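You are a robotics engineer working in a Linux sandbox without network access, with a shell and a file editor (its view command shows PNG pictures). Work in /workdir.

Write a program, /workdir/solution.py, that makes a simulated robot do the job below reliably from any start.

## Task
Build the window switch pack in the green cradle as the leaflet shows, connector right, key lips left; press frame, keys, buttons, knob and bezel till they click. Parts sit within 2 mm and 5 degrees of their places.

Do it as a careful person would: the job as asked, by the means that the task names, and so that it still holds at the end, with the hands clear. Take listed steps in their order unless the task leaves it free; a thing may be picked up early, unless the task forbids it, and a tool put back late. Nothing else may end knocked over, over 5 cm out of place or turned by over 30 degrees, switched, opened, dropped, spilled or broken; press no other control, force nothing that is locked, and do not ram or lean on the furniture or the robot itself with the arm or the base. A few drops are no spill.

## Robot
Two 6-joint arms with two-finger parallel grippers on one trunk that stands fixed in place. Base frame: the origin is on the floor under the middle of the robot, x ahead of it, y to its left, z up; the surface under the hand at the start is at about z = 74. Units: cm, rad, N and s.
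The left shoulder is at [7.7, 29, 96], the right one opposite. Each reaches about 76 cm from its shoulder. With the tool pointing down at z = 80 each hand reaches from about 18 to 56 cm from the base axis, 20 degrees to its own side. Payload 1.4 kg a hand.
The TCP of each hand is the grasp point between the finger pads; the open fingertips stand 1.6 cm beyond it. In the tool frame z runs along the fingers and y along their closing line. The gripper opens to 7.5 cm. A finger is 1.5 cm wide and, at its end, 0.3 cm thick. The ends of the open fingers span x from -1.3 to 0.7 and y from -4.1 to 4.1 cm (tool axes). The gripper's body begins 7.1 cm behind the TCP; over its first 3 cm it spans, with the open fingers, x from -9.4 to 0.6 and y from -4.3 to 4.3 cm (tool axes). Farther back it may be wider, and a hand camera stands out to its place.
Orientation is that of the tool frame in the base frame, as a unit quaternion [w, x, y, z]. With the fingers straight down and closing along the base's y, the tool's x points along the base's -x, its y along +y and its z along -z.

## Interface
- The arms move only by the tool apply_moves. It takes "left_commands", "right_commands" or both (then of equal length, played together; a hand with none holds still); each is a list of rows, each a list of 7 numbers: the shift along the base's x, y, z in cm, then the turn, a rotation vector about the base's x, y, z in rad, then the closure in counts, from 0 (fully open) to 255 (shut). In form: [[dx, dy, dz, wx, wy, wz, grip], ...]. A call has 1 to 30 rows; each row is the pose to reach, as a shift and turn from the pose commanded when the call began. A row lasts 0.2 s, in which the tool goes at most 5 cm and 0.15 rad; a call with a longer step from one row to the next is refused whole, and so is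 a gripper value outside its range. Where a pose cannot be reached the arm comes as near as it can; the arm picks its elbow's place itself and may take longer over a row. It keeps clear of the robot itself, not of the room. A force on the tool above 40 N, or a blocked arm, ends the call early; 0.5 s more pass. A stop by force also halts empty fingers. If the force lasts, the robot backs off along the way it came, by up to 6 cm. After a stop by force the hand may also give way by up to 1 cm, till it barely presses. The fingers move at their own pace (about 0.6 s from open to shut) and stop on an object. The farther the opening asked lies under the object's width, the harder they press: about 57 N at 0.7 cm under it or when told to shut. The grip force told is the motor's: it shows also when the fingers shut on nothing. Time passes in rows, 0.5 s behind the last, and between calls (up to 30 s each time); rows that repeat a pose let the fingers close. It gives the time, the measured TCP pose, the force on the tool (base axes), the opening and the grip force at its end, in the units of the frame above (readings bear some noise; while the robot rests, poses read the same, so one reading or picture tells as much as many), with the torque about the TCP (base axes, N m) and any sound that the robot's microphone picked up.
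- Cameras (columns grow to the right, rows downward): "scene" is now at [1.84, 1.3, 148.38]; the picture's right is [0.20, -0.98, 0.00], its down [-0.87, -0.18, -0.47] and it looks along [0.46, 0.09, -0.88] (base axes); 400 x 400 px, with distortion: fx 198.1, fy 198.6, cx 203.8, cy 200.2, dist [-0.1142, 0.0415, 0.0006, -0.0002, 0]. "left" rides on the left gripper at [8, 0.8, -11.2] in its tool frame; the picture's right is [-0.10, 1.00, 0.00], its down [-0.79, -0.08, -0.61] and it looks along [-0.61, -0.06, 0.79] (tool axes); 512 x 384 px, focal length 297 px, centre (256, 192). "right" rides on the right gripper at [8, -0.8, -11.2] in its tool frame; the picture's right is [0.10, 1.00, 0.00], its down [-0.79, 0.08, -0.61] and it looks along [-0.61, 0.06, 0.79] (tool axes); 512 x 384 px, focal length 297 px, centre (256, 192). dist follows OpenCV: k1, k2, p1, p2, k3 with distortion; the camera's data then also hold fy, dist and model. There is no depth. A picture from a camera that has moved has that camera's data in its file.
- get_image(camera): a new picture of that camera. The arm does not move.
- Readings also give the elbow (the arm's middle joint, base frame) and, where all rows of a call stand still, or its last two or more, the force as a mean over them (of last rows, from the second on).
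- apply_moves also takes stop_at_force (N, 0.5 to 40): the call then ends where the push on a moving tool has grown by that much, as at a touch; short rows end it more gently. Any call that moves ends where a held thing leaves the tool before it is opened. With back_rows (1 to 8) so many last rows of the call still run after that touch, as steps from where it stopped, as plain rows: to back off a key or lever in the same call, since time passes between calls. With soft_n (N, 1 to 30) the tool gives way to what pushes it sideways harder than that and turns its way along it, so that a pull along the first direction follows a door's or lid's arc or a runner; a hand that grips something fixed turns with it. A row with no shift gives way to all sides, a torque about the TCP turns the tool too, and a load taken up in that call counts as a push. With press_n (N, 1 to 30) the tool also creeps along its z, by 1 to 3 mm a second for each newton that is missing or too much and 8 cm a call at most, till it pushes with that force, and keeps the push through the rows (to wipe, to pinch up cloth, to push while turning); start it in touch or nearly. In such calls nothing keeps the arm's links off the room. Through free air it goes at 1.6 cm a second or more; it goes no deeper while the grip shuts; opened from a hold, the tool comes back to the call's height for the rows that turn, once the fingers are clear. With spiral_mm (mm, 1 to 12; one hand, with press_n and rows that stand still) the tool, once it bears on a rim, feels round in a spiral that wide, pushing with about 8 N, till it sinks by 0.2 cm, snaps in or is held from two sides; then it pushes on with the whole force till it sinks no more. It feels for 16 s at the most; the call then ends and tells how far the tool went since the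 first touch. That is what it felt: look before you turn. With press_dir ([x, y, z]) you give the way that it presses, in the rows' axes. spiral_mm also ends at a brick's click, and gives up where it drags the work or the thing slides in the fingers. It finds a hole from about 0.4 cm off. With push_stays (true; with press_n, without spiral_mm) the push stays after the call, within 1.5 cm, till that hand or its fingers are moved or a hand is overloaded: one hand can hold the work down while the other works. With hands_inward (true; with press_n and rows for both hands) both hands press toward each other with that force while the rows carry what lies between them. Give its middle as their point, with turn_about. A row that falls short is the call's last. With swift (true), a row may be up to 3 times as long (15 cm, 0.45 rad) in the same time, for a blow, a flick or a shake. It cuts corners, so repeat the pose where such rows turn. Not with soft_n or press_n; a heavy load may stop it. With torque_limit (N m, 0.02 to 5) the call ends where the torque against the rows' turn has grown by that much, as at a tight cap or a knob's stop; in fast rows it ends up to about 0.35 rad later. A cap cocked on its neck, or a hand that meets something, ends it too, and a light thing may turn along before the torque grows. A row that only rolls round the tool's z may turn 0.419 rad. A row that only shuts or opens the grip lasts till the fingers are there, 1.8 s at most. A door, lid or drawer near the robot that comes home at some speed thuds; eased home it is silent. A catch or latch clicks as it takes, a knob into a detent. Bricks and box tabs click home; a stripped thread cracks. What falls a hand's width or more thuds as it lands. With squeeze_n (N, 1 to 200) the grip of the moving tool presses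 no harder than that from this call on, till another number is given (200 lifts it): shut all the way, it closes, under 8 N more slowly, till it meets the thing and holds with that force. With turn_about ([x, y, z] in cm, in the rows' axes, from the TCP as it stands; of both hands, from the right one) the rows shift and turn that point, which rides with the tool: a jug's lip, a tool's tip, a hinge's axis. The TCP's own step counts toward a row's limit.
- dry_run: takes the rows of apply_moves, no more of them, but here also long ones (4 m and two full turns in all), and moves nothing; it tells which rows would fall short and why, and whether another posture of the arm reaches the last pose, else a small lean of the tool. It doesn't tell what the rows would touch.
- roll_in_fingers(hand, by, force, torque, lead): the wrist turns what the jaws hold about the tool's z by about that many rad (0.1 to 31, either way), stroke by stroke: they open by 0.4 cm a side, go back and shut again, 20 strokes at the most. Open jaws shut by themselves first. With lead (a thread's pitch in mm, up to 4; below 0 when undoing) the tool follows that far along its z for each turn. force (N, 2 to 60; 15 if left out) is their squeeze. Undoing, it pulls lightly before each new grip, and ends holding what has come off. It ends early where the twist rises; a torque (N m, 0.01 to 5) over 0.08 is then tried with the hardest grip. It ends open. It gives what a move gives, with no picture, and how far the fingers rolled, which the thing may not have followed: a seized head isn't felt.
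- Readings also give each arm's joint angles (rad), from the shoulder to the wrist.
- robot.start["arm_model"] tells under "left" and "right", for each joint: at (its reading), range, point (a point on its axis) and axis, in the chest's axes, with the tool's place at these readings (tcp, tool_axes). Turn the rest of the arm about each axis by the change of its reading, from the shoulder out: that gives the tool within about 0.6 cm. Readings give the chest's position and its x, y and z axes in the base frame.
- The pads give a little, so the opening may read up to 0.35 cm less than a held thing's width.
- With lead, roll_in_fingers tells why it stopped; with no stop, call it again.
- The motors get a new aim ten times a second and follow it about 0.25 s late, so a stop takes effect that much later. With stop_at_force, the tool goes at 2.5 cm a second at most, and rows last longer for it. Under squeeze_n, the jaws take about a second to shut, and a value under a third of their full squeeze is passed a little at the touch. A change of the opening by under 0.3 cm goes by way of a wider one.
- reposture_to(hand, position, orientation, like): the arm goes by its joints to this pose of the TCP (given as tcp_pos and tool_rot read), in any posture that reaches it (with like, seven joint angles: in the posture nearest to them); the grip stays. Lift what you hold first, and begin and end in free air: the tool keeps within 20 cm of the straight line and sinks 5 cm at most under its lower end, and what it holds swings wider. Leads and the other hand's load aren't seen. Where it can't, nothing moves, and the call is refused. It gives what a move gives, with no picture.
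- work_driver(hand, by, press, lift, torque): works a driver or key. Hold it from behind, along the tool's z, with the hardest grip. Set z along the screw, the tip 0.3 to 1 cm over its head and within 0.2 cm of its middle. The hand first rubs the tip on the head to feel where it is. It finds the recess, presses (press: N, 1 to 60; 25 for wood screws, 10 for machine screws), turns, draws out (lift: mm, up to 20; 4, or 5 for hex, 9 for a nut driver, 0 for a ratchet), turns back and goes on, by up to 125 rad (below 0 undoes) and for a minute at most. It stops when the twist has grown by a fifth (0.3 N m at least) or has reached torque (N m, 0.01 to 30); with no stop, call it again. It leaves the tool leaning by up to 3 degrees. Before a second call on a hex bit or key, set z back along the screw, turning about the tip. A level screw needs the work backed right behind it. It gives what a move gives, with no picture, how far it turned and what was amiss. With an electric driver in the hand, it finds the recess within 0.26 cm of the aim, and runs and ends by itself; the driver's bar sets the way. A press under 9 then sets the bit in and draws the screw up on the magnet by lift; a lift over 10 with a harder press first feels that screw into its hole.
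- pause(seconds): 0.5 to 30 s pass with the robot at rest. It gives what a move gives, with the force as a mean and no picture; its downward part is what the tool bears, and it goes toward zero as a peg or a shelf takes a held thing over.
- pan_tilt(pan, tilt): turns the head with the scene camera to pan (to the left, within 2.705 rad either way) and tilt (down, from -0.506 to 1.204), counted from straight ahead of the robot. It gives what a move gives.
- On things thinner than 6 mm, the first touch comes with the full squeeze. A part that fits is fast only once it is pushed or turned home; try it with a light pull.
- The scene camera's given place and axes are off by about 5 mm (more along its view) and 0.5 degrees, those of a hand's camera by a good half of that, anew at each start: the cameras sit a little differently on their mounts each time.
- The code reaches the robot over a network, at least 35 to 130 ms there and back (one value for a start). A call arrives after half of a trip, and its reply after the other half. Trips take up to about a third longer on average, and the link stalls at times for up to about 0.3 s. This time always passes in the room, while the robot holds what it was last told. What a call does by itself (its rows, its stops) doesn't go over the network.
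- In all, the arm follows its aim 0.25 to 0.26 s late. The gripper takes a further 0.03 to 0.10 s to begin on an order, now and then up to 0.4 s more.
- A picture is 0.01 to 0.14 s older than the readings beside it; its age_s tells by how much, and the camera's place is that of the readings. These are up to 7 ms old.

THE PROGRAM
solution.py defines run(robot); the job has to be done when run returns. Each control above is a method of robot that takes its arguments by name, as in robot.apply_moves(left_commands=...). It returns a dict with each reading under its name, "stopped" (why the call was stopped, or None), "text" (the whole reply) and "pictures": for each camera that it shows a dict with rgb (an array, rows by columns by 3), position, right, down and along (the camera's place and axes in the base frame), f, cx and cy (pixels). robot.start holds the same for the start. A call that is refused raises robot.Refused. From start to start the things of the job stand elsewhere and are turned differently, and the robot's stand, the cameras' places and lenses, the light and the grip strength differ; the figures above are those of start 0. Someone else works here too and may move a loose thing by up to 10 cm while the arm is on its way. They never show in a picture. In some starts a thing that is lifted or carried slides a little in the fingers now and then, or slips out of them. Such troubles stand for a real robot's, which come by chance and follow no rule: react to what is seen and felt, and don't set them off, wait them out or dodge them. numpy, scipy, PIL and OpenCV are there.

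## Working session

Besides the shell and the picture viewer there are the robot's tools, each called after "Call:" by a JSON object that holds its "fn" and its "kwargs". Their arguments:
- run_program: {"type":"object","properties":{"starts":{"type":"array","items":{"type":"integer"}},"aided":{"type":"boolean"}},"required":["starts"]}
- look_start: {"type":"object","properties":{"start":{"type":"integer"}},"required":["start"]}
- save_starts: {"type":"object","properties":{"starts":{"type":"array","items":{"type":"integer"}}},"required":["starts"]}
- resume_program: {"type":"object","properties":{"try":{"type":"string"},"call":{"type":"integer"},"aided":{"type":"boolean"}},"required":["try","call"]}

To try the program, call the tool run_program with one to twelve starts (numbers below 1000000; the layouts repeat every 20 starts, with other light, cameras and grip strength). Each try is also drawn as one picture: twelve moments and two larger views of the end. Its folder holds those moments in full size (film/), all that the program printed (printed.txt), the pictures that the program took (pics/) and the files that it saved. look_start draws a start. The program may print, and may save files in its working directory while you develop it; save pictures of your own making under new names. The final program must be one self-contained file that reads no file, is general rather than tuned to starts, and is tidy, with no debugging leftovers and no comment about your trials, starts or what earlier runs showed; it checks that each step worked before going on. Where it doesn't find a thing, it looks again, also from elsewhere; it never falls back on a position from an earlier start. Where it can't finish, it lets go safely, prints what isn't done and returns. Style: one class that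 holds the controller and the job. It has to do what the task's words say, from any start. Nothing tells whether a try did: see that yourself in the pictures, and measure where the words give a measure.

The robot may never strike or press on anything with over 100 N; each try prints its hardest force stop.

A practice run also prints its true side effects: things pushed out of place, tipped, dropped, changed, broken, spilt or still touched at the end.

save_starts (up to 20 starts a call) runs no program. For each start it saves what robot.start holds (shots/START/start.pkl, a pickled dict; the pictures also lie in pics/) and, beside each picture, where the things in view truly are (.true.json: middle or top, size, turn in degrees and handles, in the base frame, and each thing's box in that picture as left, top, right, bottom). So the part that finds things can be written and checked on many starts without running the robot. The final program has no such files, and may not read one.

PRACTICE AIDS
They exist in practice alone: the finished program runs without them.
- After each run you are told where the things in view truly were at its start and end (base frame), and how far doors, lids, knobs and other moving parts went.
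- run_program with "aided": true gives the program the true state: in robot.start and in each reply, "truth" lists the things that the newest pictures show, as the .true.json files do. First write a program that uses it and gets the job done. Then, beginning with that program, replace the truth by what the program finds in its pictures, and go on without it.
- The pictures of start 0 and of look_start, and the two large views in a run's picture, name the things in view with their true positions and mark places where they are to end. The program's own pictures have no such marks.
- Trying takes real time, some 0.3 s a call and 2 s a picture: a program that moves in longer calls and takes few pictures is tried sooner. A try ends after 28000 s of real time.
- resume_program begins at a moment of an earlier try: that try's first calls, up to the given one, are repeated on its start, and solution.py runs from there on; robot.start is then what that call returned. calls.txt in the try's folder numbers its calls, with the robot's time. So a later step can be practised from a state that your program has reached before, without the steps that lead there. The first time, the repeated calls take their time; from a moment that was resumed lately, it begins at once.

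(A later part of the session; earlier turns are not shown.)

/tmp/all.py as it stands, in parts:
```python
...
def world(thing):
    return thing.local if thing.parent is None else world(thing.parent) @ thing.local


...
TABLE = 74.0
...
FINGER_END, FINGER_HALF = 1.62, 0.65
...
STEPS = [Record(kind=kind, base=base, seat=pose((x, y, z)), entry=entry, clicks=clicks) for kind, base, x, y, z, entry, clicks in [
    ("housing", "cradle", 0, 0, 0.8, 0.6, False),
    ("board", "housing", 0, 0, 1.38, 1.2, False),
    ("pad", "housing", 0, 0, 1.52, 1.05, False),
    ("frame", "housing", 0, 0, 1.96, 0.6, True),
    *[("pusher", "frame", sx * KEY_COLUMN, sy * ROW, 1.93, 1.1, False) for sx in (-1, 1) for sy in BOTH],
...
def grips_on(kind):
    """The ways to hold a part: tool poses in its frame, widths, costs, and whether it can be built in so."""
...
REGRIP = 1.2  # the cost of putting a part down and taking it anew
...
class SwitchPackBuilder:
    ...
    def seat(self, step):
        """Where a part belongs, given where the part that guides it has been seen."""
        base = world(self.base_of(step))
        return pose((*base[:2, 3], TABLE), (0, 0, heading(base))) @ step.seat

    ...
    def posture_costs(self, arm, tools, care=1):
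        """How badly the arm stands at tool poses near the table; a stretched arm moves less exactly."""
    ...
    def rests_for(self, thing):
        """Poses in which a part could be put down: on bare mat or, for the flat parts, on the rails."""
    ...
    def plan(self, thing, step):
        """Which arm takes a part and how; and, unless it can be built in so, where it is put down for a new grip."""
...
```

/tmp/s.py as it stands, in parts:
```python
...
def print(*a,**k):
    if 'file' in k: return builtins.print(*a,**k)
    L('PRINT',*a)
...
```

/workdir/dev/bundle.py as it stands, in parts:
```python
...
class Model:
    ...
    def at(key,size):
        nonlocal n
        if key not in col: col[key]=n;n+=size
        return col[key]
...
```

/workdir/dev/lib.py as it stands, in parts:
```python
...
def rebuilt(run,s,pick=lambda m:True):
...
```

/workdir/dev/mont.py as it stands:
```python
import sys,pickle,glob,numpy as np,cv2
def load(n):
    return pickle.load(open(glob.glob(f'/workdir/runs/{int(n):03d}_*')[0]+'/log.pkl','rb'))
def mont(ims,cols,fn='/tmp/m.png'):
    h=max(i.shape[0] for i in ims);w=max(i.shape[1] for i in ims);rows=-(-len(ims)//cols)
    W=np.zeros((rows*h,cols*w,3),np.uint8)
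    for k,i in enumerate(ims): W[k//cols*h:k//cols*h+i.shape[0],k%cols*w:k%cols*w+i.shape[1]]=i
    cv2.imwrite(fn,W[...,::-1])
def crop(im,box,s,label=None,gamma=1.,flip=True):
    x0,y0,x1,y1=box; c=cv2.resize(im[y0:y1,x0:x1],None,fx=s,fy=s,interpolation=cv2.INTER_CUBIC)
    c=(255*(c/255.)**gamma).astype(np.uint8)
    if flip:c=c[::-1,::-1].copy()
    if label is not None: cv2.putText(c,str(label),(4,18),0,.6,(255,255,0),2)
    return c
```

```bash
cd /workdir/dev && cat src/e_kin.py src/f_move.py
```

```text
# ------------------------------------------------------------------------------------------------------ kinematics

TURNING = [0, 1, 3, 4, 5, 6]
STRETCHED = np.array([0, 0, np.pi / 2, 0, np.pi / 2, 0])
STIFFNESS = np.array([8000.0, 8000, 8000, 1000, 1000, 1000])  # N cm per rad
FRICTION = np.array([50, 65, 70, 9, 9, 10.5])  # N cm, without load
DRAG = np.array([[0, -5, -6, 0, 0, 0], [0, -1, -1, 0, 0, 0]]) / 1000  # rad more than that, forth and back
BACKLASH = np.array([2.9, 1.2, 0.4, 0.9, 1.1, 1.1]) / 1000
FLEX = np.array([0, 0.5, 0, 7, 4, 0]) / 1000  # rad per N m, unseen by the motors


def chain(links, joints):
    """Pose of the tool, and a point and the axis of each joint."""
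    place, points, axes = np.eye(4), np.empty((6, 3)), np.empty((6, 3))
    for k, (point, axis, angle) in enumerate(zip(links.points, links.axes, joints - links.at)):
        points[k], axes[k] = moved(place, point), place[:3, :3] @ axis
        turn = rotation(axis * angle)
        place = place @ pose(point - turn @ point, turn)
    return place @ links.tool, points, axes


def jacobian(links, joints, point):
    _, points, axes = chain(links, joints)
    return np.vstack([np.cross(axes, point - points).T, axes.T])


def tool_poses(links, joints):
    """Like chain, for many sets of joint angles at once, but only the tool's poses."""
    place = np.eye(4)
    for point, axis, angle in zip(links.points, links.axes, np.moveaxis(joints - links.at, -1, 0)[..., None, None]):
        twist = np.block([[np.cross(np.eye(3), axis), np.cross(point, axis)[:, None]], [np.zeros(4)]])
        place = place @ (np.eye(4) + np.sin(angle) * twist + (1 - np.cos(angle)) * twist @ twist)
    return place @ links.tool


def arm_links(model, chest):
    """The arm's description, with the lengths that its closed inverse needs."""
    links = Record(at=np.array(model["at"])[TURNING], points=np.array(model["point"])[TURNING] + chest,
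                   axes=unit(np.array(model["axis"])[TURNING]), limits=np.array(model["range"])[TURNING],
                   tool=pose(np.array(model["tcp"]) + chest, squared_up(np.array(model["tool_axes"]).T)))
    tool, points, axes = chain(links, STRETCHED)
    forearm = points[3] - points[2]
    links.base = np.array([*points[0, :2], points[1, 2]])
    links.signs = np.sign([axes[0, 2], axes[4, 2], axes[5, 0]])
    links.shoulder, links.upper = points[1, 0] - points[0, 0], points[2, 2] - points[1, 2]
    links.fore, links.crook = norm(forearm), np.arctan2(forearm[2], forearm[0])
    links.wrist = points[4, 0] - points[3, 0]
    links.pivot = moved(inverse(tool), (points[4, 0], points[3, 1], points[3, 2]))
    return links


def solve_joints(links, tools):
    """Joint angles for one tool pose or many, and how far (rad) they stay from the limits; negative if out of reach."""
    pivot = tools[..., :3, :3] @ links.pivot + tools[..., :3, 3] - links.base
    azimuth = np.arctan2(pivot[..., 1], pivot[..., 0])
    cos, sin = np.cos(azimuth)[..., None], np.sin(azimuth)[..., None]
    outward, sideways = cos * tools[..., 0, :3] + sin * tools[..., 1, :3], cos * tools[..., 1, :3] - sin * tools[..., 0, :3]
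    dip = np.arctan2(-tools[..., 2, 2], outward[..., 2])
    hinge = np.sin(dip)[..., None] * outward + np.cos(dip)[..., None] * tools[..., 2, :3]
    ahead = norm(pivot[..., :2]) - links.shoulder - links.wrist * np.cos(dip)
    above = pivot[..., 2] + links.wrist * np.sin(dip)
    stretch = (ahead ** 2 + above ** 2 - links.upper ** 2 - links.fore ** 2) / (2 * links.upper * links.fore)
    bend = np.arccos(np.clip(stretch, -1, 1))
    lean = np.arctan2(ahead, above) - np.arctan2(links.fore * np.sin(bend), links.upper + links.fore * np.cos(bend))
    joints = np.stack([links.signs[0] * azimuth, lean, bend + links.crook, dip + np.pi / 2 - lean - bend - links.crook,
                       np.pi / 2 + links.signs[1] * np.arcsin(np.clip(sideways[..., 2], -1, 1)),
                       links.signs[2] * np.arctan2(hinge[..., 1], -hinge[..., 0])], -1)
    slack = np.minimum(joints - links.limits[:, 0], links.limits[:, 1] - joints).min(-1)
    return joints, np.minimum(slack, bend - 0.2 - np.maximum(stretch - 1, 0))


def weight_torques(links, joints):
    """Rough torque (N m) that the arm's own weight puts on each joint."""
    tool, points, axes = chain(links, joints)
    torques = np.zeros(6)
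    for carriers, mass, centre in ((2, 1.3, points[2]), (3, 0.9, points[3]), (4, 0.5, moved(tool, links.pivot)),
                                   (6, 0.8, moved(tool, (-4, 0, -10)))):
        lever = centre - points[:carriers]
        torques[:carriers] += 0.0981 * mass * (axes[:carriers, 1] * lever[:, 0] - axes[:carriers, 0] * lever[:, 1])
    return torques


def tool_turn(yaw, pitch):
    """Fingers down, the camera looking along yaw, then the fingertips swung forward by pitch."""
    ahead, side = (np.stack([np.cos(angle), np.sin(angle), 0 * angle], -1) for angle in (yaw, yaw + np.pi / 2))
    cos, sin, up = np.cos(pitch)[..., None], np.sin(pitch)[..., None], np.array([0, 0, 1])
    return np.stack([-cos * ahead - sin * up, side, sin * ahead - cos * up], -1)



def folded_pose(links, outward):
    """The pose of a hand that is drawn back in front of its shoulder, turned away from the other arm by an angle."""
    return pose(links.base, (0, 0, outward * np.sign(links.base[1]))) @ pose((21, 0, 5), tool_turn(0, 0.1))


def arm_spheres(links, tools, joints):
    """Centres and radii of spheres that cover the arm and its hand."""
    azimuth, lean, dip = links.signs[0] * joints[..., 0], joints[..., 1:2], joints[..., 1:4].sum(-1, keepdims=True) - np.pi / 2
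    outward, up = np.stack([np.cos(azimuth), np.sin(azimuth), 0 * azimuth], -1), np.array([0, 0, 1])
    elbow = links.base + (links.shoulder + links.upper * np.sin(lean)) * outward + links.upper * np.cos(lean) * up
    wrist = carried(tools, links.pivot[None])[..., 0, :] - links.wrist * (np.cos(dip) * outward - np.sin(dip) * up)
    forearm = elbow[..., None, :] + np.linspace(0, 1, 6)[:, None] * (wrist - elbow)[..., None, :]
    upper_arm = links.base + np.linspace(0, 0.75, 4)[:, None] * (elbow - links.base)[..., None, :]
    centres = np.concatenate([carried(tools, HAND_SPHERES[:, :3]), forearm, upper_arm], -2)
    return centres, np.r_[HAND_SPHERES[:, 3], [5.0] * 10]


def finger_points(gap):
    """Points on the outside of both fingers and on the lowest edges of the palm and the camera, in the tool frame."""
    return np.vstack([(FINGER_SKIN + (0, gap / 2, 0)) * (1, side, 1) for side in BOTH] + [KNUCKLES])


def distance_to(things, points):
    """Distance from each point to the nearest of the things, never too large; negative inside."""
    nearest = np.full(points.shape[:-1], 99.0)
    for thing in things:
        low, high, local = thing.shape.low, thing.shape.high, moved(inverse(world(thing)), points)
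        beyond = np.abs(local - (low + high) / 2) - (high - low) / 2
        distance = np.array(norm(np.maximum(beyond, 0)) + np.minimum(beyond.max(-1), 0))
        near = distance < 1.5
        if near.any():
            to_solids = [(local[near] @ part.normals.T - part.levels).max(-1) for part in thing.shape.solids]
            distance[near] = np.maximum(distance[near], np.min(to_solids, 0))
        nearest = np.minimum(nearest, distance)
    return nearest


def eased(length):
    """Fractions of a way in steps of at most 1 / length, with a gentle start and end."""
    speeds = np.r_[0.5, np.ones(int(max(length - 0.35, 0))), 0.6, 0.25] if length > 0.4 else np.array([0.7, 0.3])
    return np.cumsum(speeds) / speeds.sum()


def line_between(start, end, step):
    change = offset(start, end)
    return np.array([start @ pose(change[:3] * part, change[3:] * part)
                     for part in eased(max(norm(change[:3]) / step, norm(change[3:]) / 0.12))])


def cheapest(costs, extra):
    """Cost and index of the cheapest option. extra(*index) is a further cost, worked out only where it can matter."""
    best = (np.inf, (0,) * costs.ndim)
    for index in zip(*np.unravel_index(np.argsort(costs, axis=None)[:400], costs.shape)):
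        if costs[index] >= best[0]:
            break
        best = min(best, (costs[index] + extra(*index), index))
    return best


# ----------------------------------------------------------------------------------------------------------- grips

def grip_from_above(x, y, level, facing, pitch):
    """The tool pose with the pads around a point and the fingers' lowest corner at a level."""
    turn = tool_turn(facing, pitch)
    tip = turn @ (0.3 * np.clip(pitch / 0.45, -1, 1), 0, FINGER_END - 0.35)
    return pose((x - tip[0], y - tip[1], level + FINGER_END * np.cos(pitch) + FINGER_HALF * abs(np.sin(pitch))), turn)


@functools.cache
def grips_on(kind):
    """The ways to hold a part: tool poses in its frame, widths, costs, and whether it can be built in so."""
    grips, low, high, pitches = [], SHAPES[kind].low, SHAPES[kind].high, np.radians(np.arange(-30, 51, 5))
    for rank, (places, facings, width, top, bites) in enumerate(HANDLES[kind.split()[-1]]):
        for place, facing, bite, pitch in itertools.product(places, np.radians(facings), bites, pitches):
            x, y = np.append(place, 0)[:2]
            cost = (bites[0] - bite) * (2 + 12 * abs(pitch)) + 0.04 * abs(x) + abs(y) + 0.8 * (rank > 1)
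            grips.append((grip_from_above(x, y, top - bite, facing, pitch), width, cost, rank == 0))
    if kind in LONG:
        width, top = HANDLES[kind][0][2:4]
        fallen = [(ON_TOP, width, top / 2 - min(0.9, high[2])), (ON_SIDE, top, width / 2 - 1.4), (ON_SIDE.T, top, width / 2 - 1.4)]
        for (lie, across, level), x, facing, pitch in itertools.product(fallen[:3 if top > 1 else 1], (-5.8, -4.2, -2.5, 2.5, 4.2, 5.8),
                                                                        np.radians(ALONG), pitches[2::2]):
            tool = pose((0, 0, top / 2), lie.T) @ grip_from_above(x, 0, level, facing, pitch)
            grips.append((tool, across, 0.2 * abs(abs(x) - 4.2) + 4 * abs(pitch) * (high[2] < 0.5), False))
    else:
        sides = [rotation((0, 0, yaw)) for yaw in np.radians(ALL_ROUND)] + [ON_SIDE, ON_SIDE.T]
        for side, pitch, rise in itertools.product(sides, np.radians(np.arange(5, 360, 15)), (0, 0.3) if kind == "pusher" else (0,)):
            turn, middle = side @ tool_turn(0, pitch), (low + high) / 2 + (0, 0, rise)
            room = ((high - low) / 2 - FINGER_HALF * np.abs(turn[:, 0])) / np.abs(turn[:, 2]).clip(0.01)
            depth = min(0.4, room[np.abs(turn[:, 2]) > 0.6].min())
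            grips.append((pose(middle + turn[:, 2] * (depth - FINGER_END), turn), abs(turn[:, 1] @ (high - low)),
                          0.2 + 0.4 * ("key" in kind and abs(turn[1, 1]) < 0.5), False))
    return Record(**dict(zip(("tools", "widths", "costs", "final"), map(np.array, zip(*grips)))))


# --------------------------------------------------------------------------------------------------------- the job

OPEN = 7.5
NARROW = 0.6
CLEAR, CRUISE = TABLE + 5.5, TABLE + 8  # heights that are safe at rest and on the move
HOVER = 2.6  # over a grip, where the hand stops to look at the part
STAND_OFF = pose((0, 0, -7))  # behind a grip in the air
FAR = 66  # from a shoulder; beyond this few grips are within reach
REGRIP = 1.2  # the cost of putting a part down and taking it anew
HAND_SIGMA = np.array([0.06, 0.06, 0.06, 0.003, 0.003, 0.003])  # how far a calibrated hand strays from its readings


class Setback(Exception):
    """A step did not work out; the job looks again and tries anew."""


class SwitchPackBuilder:
    """Drives both arms by what the cameras show, and builds the pack."""

    def __init__(self, robot):
        self.robot = robot
        self.snaps = self.pops = self.setbacks = 0
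        self.arms = []
        for name in ("left", "right"):
            links = arm_links(robot.start["arm_model"][name], np.round(robot.start["chest position"]))
            self.arms.append(Record(name=name, links=links, opening=OPEN, held=None, adrift=True, gains=None,
                                    zero=np.zeros(6), stand_error=np.zeros(5), stand=np.eye(4), trim=np.eye(4),
                                    lead=np.zeros(6), drag=DRAG.copy(), moves=np.zeros((2, 6)), views=[]))
        self.note(robot.start)
        for arm in self.arms:
            camera = picture_view(robot.start["pictures"][arm.name]).local
            arm.mount = node(inverse(chain(arm.links, arm.joints)[0]) @ camera, sigma=[0.25, 0.25, 0.4] + [0.003] * 3)
            arm.aim, arm.folded = arm.joints, folded_pose(arm.links, 0)
        self.bench = self.cradle = self.mat = self.doubt = self.clutter = self.promise = self.bare = None
        self.stray = None  # the kind of part that has given trouble, and so may lie anyhow
        self.room = [node(np.eye(4), shape=SHAPES["chest"])]
        self.things, self.built, self.sightings, self.failures = [], [], [], []
        self.random = np.random.default_rng(0)

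    # ------------------------------------------------------------------------------------------------------ moving

    def other(self, arm):
        return self.arms[arm is self.arms[0]]

    def note(self, reply):
        """Takes in the readings and counts clicks. The joint angles are rounded, so they are trimmed to the position."""
        self.reply = reply
        self.snaps += reply.get("heard", "").count("snap")
        self.pops += reply.get("heard", "").count("pop")
        for arm in self.arms:
            joints, tcp = np.array(reply[arm.name + "_joint angles"])[TURNING], np.array(reply[arm.name + "_tcp_pos"])
            lever = jacobian(arm.links, joints, tcp)[:3]
            miss = tcp - chain(arm.links, joints)[0][:3, 3]
            arm.joints = joints + lever.T @ np.linalg.solve(lever @ lever.T + 100 * np.eye(3), miss)
            arm.gap = reply[arm.name + "_finger_gap"]

    def tool(self, arm):
        """Where the hand truly is, as far as is known."""
        joints = arm.joints + arm.zero + FLEX * weight_torques(arm.links, arm.joints) - BACKLASH * arm.lead
        return arm.stand @ chain(arm.links, joints)[0] @ arm.trim

    def readings_for(self, arm, tool):
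        joints = self.reach(arm, tool @ inverse(arm.trim))[0]
        return joints - FLEX * weight_torques(arm.links, joints)

    def reach(self, arm, tools):
        """Joint angles for true tool poses, how far they stay from their limits, and the elbow's bend."""
        joints, slack = solve_joints(arm.links, inverse(arm.stand) @ tools)
        joints = joints - arm.zero
        limits = np.minimum(joints - arm.links.limits[:, 0], arm.links.limits[:, 1] - joints).min(-1)
        return joints, np.where(slack > -0.1, limits, -1), joints[..., 2] - arm.links.crook

    def friction(self, arm, joints):
        """How far each joint trails its aim."""
        return (FRICTION + 15 * np.abs(weight_torques(arm.links, joints))) / STIFFNESS

    def send(self, arm, aims):
        """Sends aims for the joints, one a row, with more rows between them where a step would be too long."""
        def steps(a, b):
            step = offset(chain(arm.links, a)[0], chain(arm.links, b)[0])
            stops = np.linspace(a, b, int(max(norm(step[:3]) / 4.9, norm(step[3:]) / 0.147, np.abs(b - a).max() / 0.2)) + 2)
            return [b] if len(stops) == 2 else [aim for pair in itertools.pairwise(stops) for aim in steps(*pair)]

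        lowest = np.maximum(arm.links.limits[:, 0] + 0.01, np.where(np.arange(6) == 2, arm.links.crook + 0.15, -9))
        aims = [arm.aim, *np.clip(aims, lowest, arm.links.limits[:, 1] - 0.01)]
        aims = [aim for pair in itertools.pairwise(aims) for aim in steps(*pair)]
        for batch in np.array_split(aims, (len(aims) + 29) // 30):
            start, *goals = (chain(arm.links, aim)[0] for aim in [arm.aim, *batch])
            rows = [[*map(float, goal[:3, 3] - start[:3, 3]), *map(float, rotvec(goal[:3, :3] @ start[:3, :3].T)),
                     round(255 * (1 - arm.opening / OPEN))] for goal in goals]
            self.note(self.robot.apply_moves(**{arm.name + "_commands": rows}))
            arm.aim = batch[-1]
            if self.reply["stopped"] or any("out of reach" in key for key in self.reply):
                for halted in self.arms if self.reply["stopped"] else [arm]:
                    halted.aim, halted.adrift = halted.joints, True
                raise Setback(f"the {arm.name} arm stopped short: {self.reply['stopped'] or 'out of reach'}")

    def anchor(self, arm):
        """Rows count from the last aim; this sets that aim to a known pose."""
        joints, tool = arm.joints, chain(arm.links, arm.joints)[0]
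        turn = rotvec(tool[:3, :3])
        quaternion = [np.cos(norm(turn) / 2), *unit(turn) * np.sin(norm(turn) / 2)]
        self.note(self.robot.reposture_to(hand=arm.name, position=tool[:3, 3].tolist(), orientation=[*map(float, quaternion)],
                                          like=self.reply[arm.name + "_joint angles"]))
        arm.aim, arm.adrift = joints, False

    def follow(self, arm, tools, rest=1):
        """Leads the hand through true poses in free air. Each joint is aimed ahead by what its friction holds it back;
        what it still falls short by tunes the next moves.
        """
        aims, last, lead, run = [], arm.joints - BACKLASH * arm.lead, arm.lead, np.zeros(6)
        for tool in tools:
            joints = self.readings_for(arm, tool)
            lead = np.clip(lead + (joints - last) / 0.002, -1, 1)
            aims.append(joints + lead * (BACKLASH + self.friction(arm, joints) + np.where(lead > 0, *arm.drag)))
            last, run = joints, run * (run * (joints - last) > 0) + joints - last
        self.send(arm, aims + aims[-1:] * rest)
        telling = np.array([run > 0.02, run < -0.02]) & (not arm.adrift)
        arm.lead, arm.moves = lead, arm.moves + telling
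        short = np.clip((last + BACKLASH * lead - arm.joints) * lead, -0.01, 0.01)
        arm.drag += telling * short / np.minimum(arm.moves + 2, 10)

    def glide(self, arm, target, step=0.45):
        """A slow straight move."""
        self.follow(arm, line_between(self.tool(arm), target, step))

    def margins(self, arm, tools):
        """For each tool pose, what the arm has to spare (cm) toward the room, the other arm and its joints' limits."""
        return np.array([self.clearance(arm, tools) - 1.5, self.separation(arm, tools) - 3, 20 * self.reach(arm, tools)[1]])

    def best_route(self, arm, target):
        """The lowest and straightest route that is within reach and keeps clear of the room and of the other arm."""
        @functools.cache
        def route(level, side):
            return self.route(arm, target, CRUISE + (0, 5, 12)[level], (0, 10, -10)[side])

        def trouble(*choice):
            shortfall = (2, 1, 2) @ np.maximum(-self.margins(arm, route(*choice)), 0)
            return shortfall.max() + 0.05 * shortfall.sum()

        return route(*cheapest(np.add.outer((0, 0.2, 0.4), (0, 0.4, 0.4)), trouble)[1])

    def is_clear(self, arm, target):
        """Whether the route to a pose keeps off the other arm, or at least comes no nearer to it."""
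        separation = self.separation(arm, self.best_route(arm, target))
        return separation.min() > min(separation[0] - 0.5, 0.7)

    def nudge(self, arm, steps):
        """Turns single joints by a few mrad with a short pulse, while friction holds the others."""
        way, friction = np.sign(steps), self.friction(arm, arm.joints)
        lead = np.where(way != 0, 0.8 * way, np.clip(arm.lead, -0.8, 0.8))
        steps = steps + BACKLASH * (lead - arm.lead)
        hold = arm.joints + lead * friction * (0.6, 0, 0, 0.25, 0.6, 0.6)
        pulse = arm.joints + way * (friction + (np.abs(steps) - (0.0008, 0, 0, 0.0027, 0.0005, 0.0003)) / 0.42)
        self.send(arm, [hold, np.where(way != 0, pulse, hold), hold + steps])
        arm.lead = lead

    def settle(self, arm, target, point, measure, tries=8):
        """Nudges the light joints until the hand is at the target; returns what is left, as a share of what is allowed.

        measure turns the shift of the point (tool frame) and the turn of the hand into such shares.
        """
        scatter, light = np.array([1.5, 0, 0, 2.5, 1.7, 1.7]) / 1000, [0, 3, 4, 5]
        choices = [list(some) for count in range(1, 5) for some in itertools.combinations(light, count)]
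        for left in range(tries, -1, -1):
            tool = self.tool(arm)
            miss = measure @ np.r_[moved(target, point) - moved(tool, point), rotvec(target[:3, :3] @ tool[:3, :3].T)]
            if norm(miss) < 1 or not left:
                break
            lever = measure @ jacobian(arm.links, arm.joints, moved(tool, point))
            best, steps = 0.95 * miss @ miss, np.zeros(6)
            for some in choices:
                part = lever[:, some]
                turns = np.clip(np.linalg.solve(part.T @ part + 600 * np.eye(len(some)), part.T @ miss), -0.018, 0.018)
                cost = norm(miss - part @ turns) ** 2 + 0.15 * ((part * scatter[some]) ** 2).sum() + 600 * turns @ turns
                if cost < best:
                    best, steps = cost, np.eye(6)[:, some] @ turns
            if not steps.any():
                break
            self.nudge(arm, steps)
        return norm(miss)

    def as_read(self, arm, tools):
        """The poses that the robot would read for true ones. It keeps clear of itself by these."""
        return tool_poses(arm.links, self.reach(arm, tools)[0])

    def clearance(self, arm, tools, opening=None):
        """How far the arm stays from the room, from its own shoulder and from the folded other arm, for each tool pose."""
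        (centres, radii), (read, _) = (self.outline(arm, poses, opening) for poses in (tools, self.as_read(arm, tools)))
        distances = np.minimum(distance_to(self.room, centres), distance_to(self.room[:1], read) + 0.3)
        camera = carried(tools, arm.mount.local[None, :3, 3])
        room = np.minimum((distances - radii).min(-1), norm(centres[..., -4:, :] - camera).min(-1) - 9.5)
        near = norm(tools[..., :2, 3] - self.other(arm).folded[:2, 3]) < 30
        room[near] = np.minimum(room[near], self.separation(arm, tools[near], self.other(arm).folded))
        return room

    def separation(self, arm, tools, other_tool=None, with_load=True):
        """How much farther than needed the arm stays from the other one, for each tool pose."""
        def between(own, others):
            (centres, radii), (other_centres, other_radii) = self.outline(arm, own), self.outline(other, others, None, with_load)
            distances = cdist(centres.reshape(-1, 3), other_centres) - 1.25 * other_radii
            return (distances.min(1).reshape(centres.shape[:-1]) - 1.25 * radii).min(-1)

        other = self.other(arm)
        other_tool = self.tool(other) if other_tool is None else other_tool
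        return np.minimum(between(tools, other_tool) - 1, between(self.as_read(arm, tools), self.as_read(other, other_tool)) - 2)

    def outline(self, arm, tools, opening=None, with_load=True):
        """Centres and radii of spheres that cover the arm, from what it holds to the upper arm."""
        centres, radii = arm_spheres(arm.links, tools, solve_joints(arm.links, tools)[0])
        half = (opening or max(arm.opening, arm.gap)) / 2
        tips = np.array([(*corner, 0.3) for corner in self.load_corners(arm) if with_load]
                        + [(x, side * half, z, radius) for side in BOTH for x, z, radius in FINGER_SPHERES])
        return np.concatenate([carried(tools, tips[:, :3]), centres], -2), np.r_[tips[:, 3], radii]

    def load_corners(self, arm):
        """The corners of the held part, if any, in the tool frame."""
        return moved(arm.held.local, box_corners(arm.held.shape)) if arm.held else np.zeros((0, 3))

    def route(self, arm, target, height, swerve):
        """Poses from where the hand is: up to the height, across in a bow that swerves so far, and down to the target."""
        points = np.vstack([finger_points(max(arm.opening, arm.gap)), self.load_corners(arm)])

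        def lifted(tool):
            return raised(tool, max(0, height - moved(tool, points)[:, 2].min()))

        start = self.tool(arm)
        first, last = lifted(start), lifted(target)
        way = last[:3, 3] - first[:3, 3]
        bow = swerve * unit(np.cross(way, (0, 0, 1)))
        ends = solve_joints(arm.links, np.array([first, last]))[0]
        turns = [chain(arm.links, ends[0] + (ends[1] - ends[0]) * part)[0] for part in np.linspace(0, 1, 6)]
        length = max(norm(way + 3 * bow) / 4.2, sum(norm(offset(a, b)[3:]) for a, b in zip(turns, turns[1:])) / 0.125)
        across = []
        for part in eased(length):
            swung = chain(arm.links, ends[0] + (ends[1] - ends[0]) * part)[0]
            straight = lifted(pose(first[:3, 3] + way * part + bow * np.sin(np.pi * part), swung[:3, :3]))
            across.append(straight if solve_joints(arm.links, straight)[1] > 0.05 or swerve else lifted(swung))
        up = list(line_between(start, first, 2.5)) if first[2, 3] > start[2, 3] + 0.3 else []
        down = list(line_between(last, target, 1.5)) if last[2, 3] > target[2, 3] else []
        return np.array(up + across + down)

    def back_away(self, arm):
        """Brings a hand that has been stopped into free air: up, and then away from what is near."""
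        if self.tool(arm)[2, 3] < CRUISE:
            with contextlib.suppress(Setback):
                self.lift_off(arm, CRUISE + 1 - self.tool(arm)[2, 3])
        tools = np.array([pose(shift) @ self.tool(arm) for shift in itertools.product((0, 4, -4), (0, 4, -4), (0, 4))])
        self.glide(arm, tools[np.minimum(self.margins(arm, tools), 1).sum(0).argmax()], 1.5)

    def travel(self, arm, target, insist=False):
        """Takes the hand to a pose through free air; the other arm makes way if need be."""
        if not insist and self.separation(arm, np.array([*self.route(arm, target, CRUISE, 0), raised(target, -2.5)])).min() < 3:
            with contextlib.suppress(Setback):
                self.withdraw(self.other(arm))
        if arm.adrift:
            self.back_away(arm)
            with contextlib.suppress(*[self.robot.Refused] * insist):
                self.anchor(arm)
        self.follow(arm, self.best_route(arm, target), 2)

    def withdraw(self, arm):
        """Folds the arm back in front of its shoulder; the other arm goes first if it is in the way."""
        other = self.other(arm)
        if norm(arm.folded[:3, 3] - self.tool(arm)[:3, 3]) > 3:
            if not self.is_clear(arm, arm.folded) and self.is_clear(other, other.folded):
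                self.travel(other, other.folded, insist=True)
            self.travel(arm, arm.folded, insist=True)

    def vantages(self, arm, point, distance, pixel, count=5000):
        """Tool poses within reach from which the hand's camera shows a point at about that distance and pixel.

        With them come the directions from the point to the camera, and a cost for straying and for a long way.
        """
        radial = point - arm.links.base
        turns = tool_turn(np.arctan2(radial[1], radial[0]) + self.random.normal(0, 1, count), self.random.uniform(-0.4, 1.4, count))
        stray = self.random.normal(0, 1, (count, 3))
        sights = unit(np.c_[pixel + stray[:, :2] * (30, 22) - (256, 192), np.full(count, 297)]) * distance * np.exp(0.18 * stray[:, 2:])
        tools = np.tile(np.eye(4), (count, 1, 1))
        tools[:, :3, :3], tools[:, :3, 3] = turns, point - np.einsum("nij,nj->ni", turns, moved(arm.mount.local, sights))
        joints, slack, bend = self.reach(arm, tools)
        lowest = np.minimum(tools[:, 2, 3] - 2, (carried(tools, HAND_SPHERES[:, :3])[..., 2] - HAND_SPHERES[:, 3]).min(1))
        good = np.flatnonzero((slack > 0.1) & (bend > 0.45) & (lowest > CLEAR))
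        good = good[self.clearance(arm, tools[good]) > 2.5]
        cost = stray ** 2 @ (0.08, 0.08, 0.25) + 0.4 * np.abs(joints - arm.joints).max(1) + 0.3 * np.abs(joints[:, 5])
        return tools[good], unit(carried(tools[good], arm.mount.local[None, :3, 3])[:, 0] - point), cost[good]
```

```bash
cd /workdir/dev && cat lib.py e14.py e13.py; sed -n '/^STEPS/,$p' src/b_shapes.py; grep -n "LIES" -A8 src/d_find.py | head -40
```

```text
import glob,pickle,sys,time,json,os
os.environ['OMP_NUM_THREADS']=os.environ['OPENBLAS_NUM_THREADS']='1'
SRC=''.join(open(f).read() for f in sorted(glob.glob('/workdir/dev/src/*.py')));open('/tmp/all.py','w').write(SRC)
exec(compile(SRC,'/tmp/all.py','exec'))
from mont import mont,crop
np.set_printoptions(precision=2,suppress=True,linewidth=190)
def rundir(n,s=None): return sorted(glob.glob(f'/workdir/runs/{int(n):03d}_start'+('*' if s is None else str(s))))[0]
def u8(im,gamma=1): return np.clip(255*(np.maximum(im,0)/255)**gamma,0,255).astype(np.uint8)
def draw(view,found,s=2,box=None,gamma=.7,flip=True):
    im=cv2.resize(u8(view.image,gamma),None,fx=s,fy=s,interpolation=cv2.INTER_CUBIC); allp=[]
    for p in found:
        if not p or p.view is not view: continue
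        px=project(view,moved(world(p.thing),p.points))[0]; allp.append(px)
        for a,d,m,w in zip(px,p.along,p.miss,p.score):
            c=(0,255,0) if abs(m)<.5 and w>.5 else (255,255,0) if abs(m)<1 and w>.5 else (255,0,0)
            cv2.line(im,tuple((((a-d*.25+.5)*s-.5)*16).astype(int)),tuple((((a+d*.25+.5)*s-.5)*16).astype(int)),c,1,cv2.LINE_AA,4)
    if box=='auto':
        P=np.vstack(allp); box=np.r_[np.maximum(P.min(0)-10,0),P.max(0)+10].astype(int)
    if box is not None: im=im[int(box[1]*s):int(box[3]*s),int(box[0]*s):int(box[2]*s)]
    return im[::-1,::-1].copy() if flip else im
def calls(d,pics=True):
    f=open(d+'/calls.pkl','rb');out=[];files=sorted(glob.glob(d+'/pics/*.png'),key=lambda x:int(os.path.basename(x).split('_')[0]))[3:]
    while True:
        try: c=pickle.load(f)
        except Exception: return out
        if c[0]=='get_image':
            for cam,p in c[2]['pictures'].items():
                p['file']=files.pop(0); assert cam in p['file']
                if pics: p['rgb']=cv2.imread(p['file'])[...,::-1]
        out.append(c)
def state(run,s,n):
    "builder with arms' readings after call n, and things of the last look"
    C=calls(rundir(run,s),False)
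    class R: start=C[0][2]
    b=SwitchPackBuilder(R);b.C=C
    for c in C[1:]:
        if c[0]=='mark': b.m=c[1]
        elif c[0]!='dry_run':
            if c[2]['n']>n: b.next=c;break
            if c[0]!='get_image': b.note(c[2])
    return b
def looks(run,s,pick=lambda m:True):
    "yields (mark, views, things, scene) with the logged poses"
    C=calls(rundir(run,s),False);gains={}
    for i,c in enumerate(C):
        if c[0]=='mark' and c[1]['tag']=='look' and pick(c[1]):
            m=c[1];things=[node(t['pose'],shape=SHAPES[t['kind']],kind=t['kind'],t=t) for t in m['things']];F=[];P=[]
            for t in things: t.lit=not t.t['held'] or t.t['built'] or t.kind in LONG
            for a in m['arms']:
                h=node(a['hand']);F+=[node(pose((0,sd*a['gap']/2,0)),h,f,kind='finger') for sd,f in zip(BOTH,FINGERS)];P.append(node(np.eye(4),h,PALM,kind='palm'))
            V=[]
            for g,cam in zip([x for x in C[max(i-6,0):i] if x[0]=='get_image'][-len(m['cams']):],m['cams']):
                (name,p),=g[2]['pictures'].items();v=picture_view({**p,'rgb':cv2.imread(p['file'])[...,::-1]},gains.get(name));gains[name]=v.gains
                v.local=v.prior=cam;v.usable[288:]=0;v.usable*=~silhouettes(v,F,2);v.name=name;v.cam=(run,s,name);v.truth=g[2].get('truth');V.append(v)
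            yield m,V,things,things+F+P
def rebuilt(run,s,pick=lambda m:True):
    "yields (builder, mark, views) as they were just after each look"
    C=calls(rundir(run,s),False)
    class R: start=C[0][2]
    for m,V,things,scene in looks(run,s,pick):
        b=SwitchPackBuilder(R);b.bench=node(m['bench']);b.mat=m['mat'];b.room=b.room[:1]+[node(m['leaflet'],b.bench,SHAPES['leaflet'])]
        hi=b.mat[1];b.room+=[node(np.eye(4),b.bench,shape_of([w],50)) for w in (block(hi[0]+1,hi[0]+30,-90,90,-1,90,MAT),block(-90,90,hi[1]+6,hi[1]+30,-1,90,MAT))]
        for t in things: t.local=t.prior=inverse(m['bench'])@t.local;t.parent=b.bench;t.share,t.count,t.sigma=t.t['share'],t.t['count'],t.t['sigma'];t.step=STEPS[0] if t.t['built'] else None;t.play=0
        b.things=things;b.cradle=things[0];b.built=[t for t in things if t.step]
        b.promise=b.nearness(b.bench.local[:3,3],30);b.clutter=0*b.promise;b.bare=b.promise>-1
        for a,h in zip(b.arms,m['arms']): a.zero,a.joints,a.lead,a.opening=h['zero'],h['joints'],h['lead'],h['opening'];a.gap=h['gap'];a.mount.local=h['mount'];a.stand=h['hand']@inverse(b.tool(a))
        for v in V: v.scene=list(scene)
        yield b,m,V
# drop injection harness
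from scipy.spatial.transform import Rotation
class Dev3(Dev2):
    def base_of(s,step):
        return next((t for t in s.built if t.kind==step.base),s.cradle)
    def search(s,done,views=16): return super().search(done,min(views,9) if s.setbacks else views)
    def tell_faces(s,v,t):
        a=t.local;super().tell_faces(v,t);L('   faces',desc(t),'changed'*(a is not t.local),s.tr(t))
    def spot_fallen(s,v,k):
        super().spot_fallen(v,k);L('   fallen',*[desc(t) for t in sorted(s.dbg,key=lambda t:-(t.share-.3)*t.share*t.count**.5)[:1]])
    def hand_over(s,g): L('HANDOVER',s.robot.n);r=super().hand_over(g);L('HANDED',s.robot.n);return r
    def inject(s,arm,step,mode,where):
        th=arm.held;R=s.rng;s.withdraw(s.other(arm));n=6000
        P=np.tile(np.eye(4),(n,1,1))
        roll={'flat':(0,.3),'side':(1.45,1.65),'top':(1.9,3.1),'any':(.7,2.)}[mode]
        ax=np.c_[R.choice([-1,1],n),np.zeros((n,2))] if step.kind in LONG else unit(np.c_[R.normal(0,1,(n,2)),np.zeros(n)])
        P[:,:3,:3]=(Rotation.from_euler('z',R.uniform(0,6.3,(n,1)))*Rotation.from_rotvec(ax*R.uniform(*roll,(n,1)))).as_matrix()
        if where=='pack': xy=moved(s.bench.local,R.uniform(-1,1,(n,3))*((8,5,0) if step.kind in LONG else (7,2.5,0)))
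        else:
            c=s.cells();c=c[(distance_to(s.besides(th),c)>(3 if where=='mat' else -1))&s.on_mat(c,8)&(norm(c-s.bench.local[:3,3])<24)];xy=c[R.integers(len(c),size=n)]
        P[:,:3,3]=xy;T=P@inverse(th.local)
        pts=np.vstack([finger_points(min(th.width+2,7.5)),s.load_corners(arm)])
        low=np.minimum(carried(T,pts)[...,2].min(1),(carried(T,HAND_SPHERES[:,:3])[...,2]-HAND_SPHERES[:,3]).min(1))
        T[:,2,3]+=TABLE+(5.2 if where=='pack' else 4.2)-low
        _,sl,bend=s.reach(arm,T);T=T[(sl>.15)&(bend>.4)];T=T[s.clearance(arm,T)>3][:12]
        if not len(T): L('NO INJECT',mode);return
        T=T[(T@th.local)[:,2,3].argmin()]
        s.travel(arm,T);s.set_fingers(arm,min(th.width+2.5,7.5));s.glide(arm,s.tool(arm)@pose((0,0,-4)),3);s.lift_off(arm,5);s.travel(arm,raised(s.seated_tool(arm,step),8));s.set_fingers(arm,0)
        s.robot.get_image(camera='scene')
        L('INJECT',s.robot.n,step.kind,mode,where,[(moved(inverse(s.bench.local),x['centre']).round(1),x['tilt']) for x in s.robot.truth if NAMES.get(x['name'])==step.kind])
        s.out.append(f'{step.kind}:{mode}:{where}')
        raise Setback('injected')
    def insert(s,arm,step):
        L('HOLDING',s.robot.n,s.tr(arm.held))
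        if s.todo: s.inject(arm,step,*s.todo.pop(0))
        if s.skip: s.set_aside(arm);raise Skip
        return super().insert(arm,step)
    def recover(s):
        if s.setbacks>s.limit: super().recover();raise Skip('gave up')
        super().recover()
class Skip(Exception): pass
def run(robot):
    t=Tap(robot); b=Dev3(t);seed=int(abs(sum(robot.start['left_tcp_pos'])+7*sum(robot.start['right_tcp_pos']))*100)+int(robot.start['pictures']['scene']['rgb'].sum());b.rng=R=np.random.default_rng(seed);b.out=[]
    def do(step,todo,skip):
        b.todo,b.skip,b.limit=todo,skip,len(todo)+1
        try: b.build_in(step)
        except (Skip,Setback) as e:
            if str(e): L('PRINT GAVE UP',step.kind);b.out.append('FAIL')
    try:
        b.get_ready();W=lambda:str(R.choice(['pack','mat','any']))
        for st in STEPS[:4]+STEPS[-1:]:
            modes=['flat','top']+['side']*(st.kind in('housing','bezel'))
            do(st,[(str(R.choice(modes)),W()) for _ in range(1+(st.kind=='housing'))] if st.kind=='housing' or R.random()<.6 else [],len(b.built)<LONG.index(st.kind) or st.kind=='bezel')
        for k in R.choice([4,8,10,12,13,14,15],3,replace=False):
            do(STEPS[k],[('any',str(R.choice(['pack','any'])))],True)
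        builtins.print(len(b.built),b.out.count('FAIL'),len(b.out))
    except Exception: L(traceback.format_exc()); builtins.print('EXC',len(b.built))
import builtins
def print(*a,**k):
    if 'file' in k: return builtins.print(*a,**k)
    L('PRINT',*a)
class Dev2(Dev):
    def tr(s,th):
        c=[x for x in getattr(s.robot,'__dict__').get('truth',[]) if NAMES.get(x['name'])==th.kind]
        if c: x=min(c,key=lambda x:norm(x['centre']-world(th)[:3,3]));return x['centre'],x['yaw'],x['tilt'],x['foot_top_z']
    def build_in(s,step): L('=====',step.kind,s.robot.n,s.robot.t);s.step=step;return super().build_in(step)
    def align(s,arm,step,sc): super().align(arm,step,sc);L('sunk',s.robot.n,s.rel(arm,step))
    def press(s,arm,T,p,f,*a): r=super().press(arm,T,p,f,*a);L('press',f,s.robot.n,((moved(s.tool(arm),p)-moved(T,p))@s.bench.local[:3,:3]*10).round(1));return r
    def take_hold(s,arm,plan,w): super().take_hold(arm,plan,w);L('gap',s.robot.n,arm.gap,plan.width,mm(inverse(plan.grip),arm.held.local))
    def seat_error(s,th,st): e=super().seat_error(th,st);L('seat',mm(s.seat(st),world(th)),round(th.share,2),s.tr(th));return e
    def tap(s,spot,*a): L('TAP',s.robot.n,spot,*a);return super().tap(spot,*a)
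    def view_point(s,p,*a,**k): r=super().view_point(p,*a,**k);L('  view',moved(inverse(s.bench.local),p)[:2].round(),r and r.name);return r
    def survey(s,v,h): super().survey(v,h);s.robot.mark('survey',n=s.robot.n,clutter=s.clutter,promise=s.promise,bare=s.bare)
def run(robot):
    t=Tap(robot); b=Dev2(t)
    try: b.build();builtins.print(len(b.built),b.snaps,b.pops)
    except Exception: L(traceback.format_exc()); builtins.print('EXC',len(b.built))
STEPS = [Record(kind=kind, base=base, seat=pose((x, y, z)), entry=entry, clicks=clicks) for kind, base, x, y, z, entry, clicks in [
    ("housing", "cradle", 0, 0, 0.8, 0.6, False),
    ("board", "housing", 0, 0, 1.38, 1.2, False),
    ("pad", "housing", 0, 0, 1.52, 1.05, False),
    ("frame", "housing", 0, 0, 1.96, 0.6, True),
    *[("pusher", "frame", sx * KEY_COLUMN, sy * ROW, 1.93, 1.1, False) for sx in (-1, 1) for sy in BOTH],
    *[("silver key", "frame", -KEY_COLUMN, sy * ROW, 2.58, 0.55, True) for sy in BOTH],
    *[("black key", "frame", KEY_COLUMN, sy * ROW, 2.58, 0.55, True) for sy in BOTH],
    ("red button", "frame", -BUTTON_COLUMN, -ROW, 2.67, 0.65, True),
    ("knob", "frame", -BUTTON_COLUMN, ROW, 2.67, 0.65, True),
    ("green button", "frame", BUTTON_COLUMN, -ROW, 2.67, 0.65, True),
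    ("blue button", "frame", BUTTON_COLUMN, ROW, 2.67, 0.65, True),
    ("bezel", "frame", 0, 0, 2.0, 1.5, True),
]]

# Where a part is taken from above: x or (x, y), the directions (degrees from x) that the hand may face, the width between the
# fingers, the height of the top there, and how deep the fingertips go below it. With the first of these it is built in.
ALONG, ACROSS_IT, ALL_ROUND = (0, 180), (90, 270), (0, 90, 180, 270)
HANDLES = {
    "housing": [((-2.5, 2.5), ALONG, 5.0, 1.15, [0.9]), ((-5.8, 5.8), ALONG, 5.0, 1.15, [0.95]),
                ((-7.32,), ACROSS_IT, 0.16, 1.15, [0.55]), ((8.05,), ACROSS_IT, 1.62, 1.15, [0.58])],
    "board": [((0,), ALONG, 4.4, 0.16, [0.6, 0.4, 0.16]), ((-6.6, -5.8, -3, 3, 5.8, 6.6), ALONG, 4.4, 0.16, [0.65, 0.16])],
    "pad": [((0,), ALONG, 4.42, 0.22, [0.7, 0.45, 0.22]), ((-6.6, -5.8, -3, 3, 5.8, 6.6), ALONG, 4.42, 0.22, [0.7, 0.22])],
    "frame": [((0,), ALONG, 5.0, 0.3, [0.65, 0.3]), ((-4, 4), ALONG, 5.0, 0.3, [0.7, 0.3])],
    "bezel": [((0,), ALONG, 5.72, 1.49, [1.05]), ((-6, -3, 3, 6), ALONG, 5.72, 1.49, [1.2]),
              (list(itertools.product((-4.28, 0, 4.28), (-1.2, 0, 1.2))), ACROSS_IT, 1.3, 1.49, [0.7])],
    "pusher": [((0,), ALL_ROUND, 0.8, 2.0, [0.95])],
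    "key": [((0,), ALONG, 1.88, 1.76, [1.05]), ((-0.5, 0.5), ALONG, 1.88, 1.76, [1.05])],
    "button": [((0,), ALL_ROUND, 1.4, 1.47, [1.0])],
    "knob": [((0,), range(0, 360, 15), 1.48, 2.05, [1.15])],
}

# Where a finger may press on a part.
PRESS_SPOTS = {
    "housing": [(x, -0.3, 0.58) for x in (0, -5.5, 5.5)], "board": [(x, 1.0, 0.16) for x in (0, -2.6, 2.6)],
    "pad": [(0, 1.0, 0.22), (-4, -0.3, 0.22), (4, -0.3, 0.22)], "frame": [(x, 0, 0.3) for x in (0, -4.1, 4.1)],
    "bezel": [(x, 0, 1.49) for x in (0, -4.3, 4.2)], "pusher": [(0, 0, 2.0)], "key": [(0, 0, 1.74)],
    "button": [(0, 0, 1.47)], "knob": [(0, 0, 2.05)],
}

# The faces that a part may lie on, as turns from upright, each with the angle (degrees) after which it looks the same.
ON_SIDE, ON_END, ON_TOP = rotation((np.pi / 2, 0, 0)), rotation((0, np.pi / 2, 0)), rotation((np.pi, 0, 0))
LIES = {
    "pusher": [(np.eye(3), 90), (ON_END, 180)],
    "knob": [(np.eye(3), 15), (ON_END, 360), (ON_TOP, 15)],
    "button": [(np.eye(3), 90), (ON_END, 360), (ON_TOP, 90)],
    "key": [(turn, 360) for turn in (np.eye(3), ON_SIDE, ON_SIDE.T, ON_END, ON_END.T, ON_TOP)],
    **dict.fromkeys(["board", "pad", "frame"], [(np.eye(3), 180), (ON_TOP, 180)]),
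    **dict.fromkeys(["housing", "bezel"], [(np.eye(3), 180), (ON_TOP, 180), (ON_SIDE, 360)]),
}
236:    turns = [rotation((0, 0, yaw)) @ lie for lie, _ in LIES["key"] for yaw in np.radians(ALL_ROUND)]
237-    size = shape.high - shape.low
238-    return [pose(shape.middle, turn) @ pose(-shape.middle) for turn in turns if np.abs(np.abs(turn @ size) - size).max() < 0.15]
239-
240-
241-def mark_misfits(view, things):
242-    """For guesses that fill the same box: how badly the marks on their faces, dark or glinting, agree with the picture."""
243-    def detail(colours):
244-        level = np.log(colours.sum(-1) + 30)
```

```bash
cd /workdir/dev && cat > t.py <<'E'
from lib import *
for b,m,V in rebuilt(25,5,lambda m:m['n'] in (180,310)):
    for thing in b.things:
        if thing.kind=='knob':
            print(m['n'],world(thing).round(2))
            step=STEPS[13]
            b.base_of=lambda st:b.cradle
            grips=grips_on('knob')
            def costs(places, care=1):
                tools = places[:, None] @ grips.tools
                lowest = tools[..., 2, 3] + FINGER_END * tools[..., 2, 2] - FINGER_HALF * np.abs(tools[..., 2, 0])
                return np.stack([b.posture_costs(arm, tools, care) + np.where(lowest > TABLE - 0.06, 0, np.inf) for arm in b.arms], 1)
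            place=world(thing)
            taking=costs(place[None])[0]+grips.costs
            onward=direct=costs(b.seat(step)[None],3)[0]+np.where(grips.final,0,np.inf)
            t0=time.time();rests=b.rests_for(thing);at=costs(rests);print(time.time()-t0,len(rests),len(grips.tools))
            print(np.isfinite(taking).sum(1),np.isfinite(direct).sum(1))
            for _ in range(6):
                via = REGRIP + at + (at + grips.costs + onward).min((1, 2), keepdims=True)
                onward = np.minimum(direct, via.min(0))
                print(np.isfinite(onward).sum(1),(taking+onward).min())
            for sd,k in np.argwhere(np.isfinite(taking)): print(sd,k,grips.tools[k][:3,2].round(2),grips.tools[k][:3,1].round(2),onward[sd,k], np.isfinite(at[:,sd,k]).sum())
            print(b.plan(thing,step).cost)
    break
E
python3 t.py
```

```text
180 [[ -0.    -0.82  -0.57  35.6 ]
 [  0.    -0.57   0.82 -24.64]
 [ -1.     0.     0.    74.75]
 [  0.     0.     0.     1.  ]]
1.258324146270752 1500 552
[ 2 15] [  0 215]
[434 434] inf
[480 480] inf
[504 504] inf
[504 504] inf
[504 504] inf
[504 504] inf
0 476 [ 0.82 -0.   -0.57] [-0. -1.  0.] inf 14
0 477 [ 0.64 -0.   -0.77] [-0. -1.  0.] inf 19
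1 412 [ 0.91  0.   -0.42] [0. 1. 0.] inf 59
1 413 [ 0.98  0.   -0.17] [0. 1. 0.] inf 62
1 414 [1.   0.   0.09] [0. 1. 0.] inf 68
1 472 [ 0.91 -0.    0.42] [-0. -1.  0.] inf 57
1 473 [ 0.98 -0.    0.17] [-0. -1.  0.] inf 61
1 474 [ 1.   -0.   -0.09] [-0. -1.  0.] inf 56
1 475 [ 0.94 -0.   -0.34] [-0. -1.  0.] inf 62
1 476 [ 0.82 -0.   -0.57] [-0. -1.  0.] inf 60
1 477 [ 0.64 -0.   -0.77] [-0. -1.  0.] inf 64
1 508 [ 0.91  0.42 -0.  ] [0. 0. 1.] inf 60
1 509 [ 0.98  0.17 -0.  ] [0. 0. 1.] inf 65
1 510 [ 1.   -0.09  0.  ] [0. 0. 1.] inf 67
1 511 [ 0.94 -0.34  0.  ] [0. 0. 1.] inf 64
1 512 [ 0.82 -0.57  0.  ] [0. 0. 1.] inf 77
1 513 [ 0.64 -0.77  0.  ] [0. 0. 1.] inf 83
inf
```

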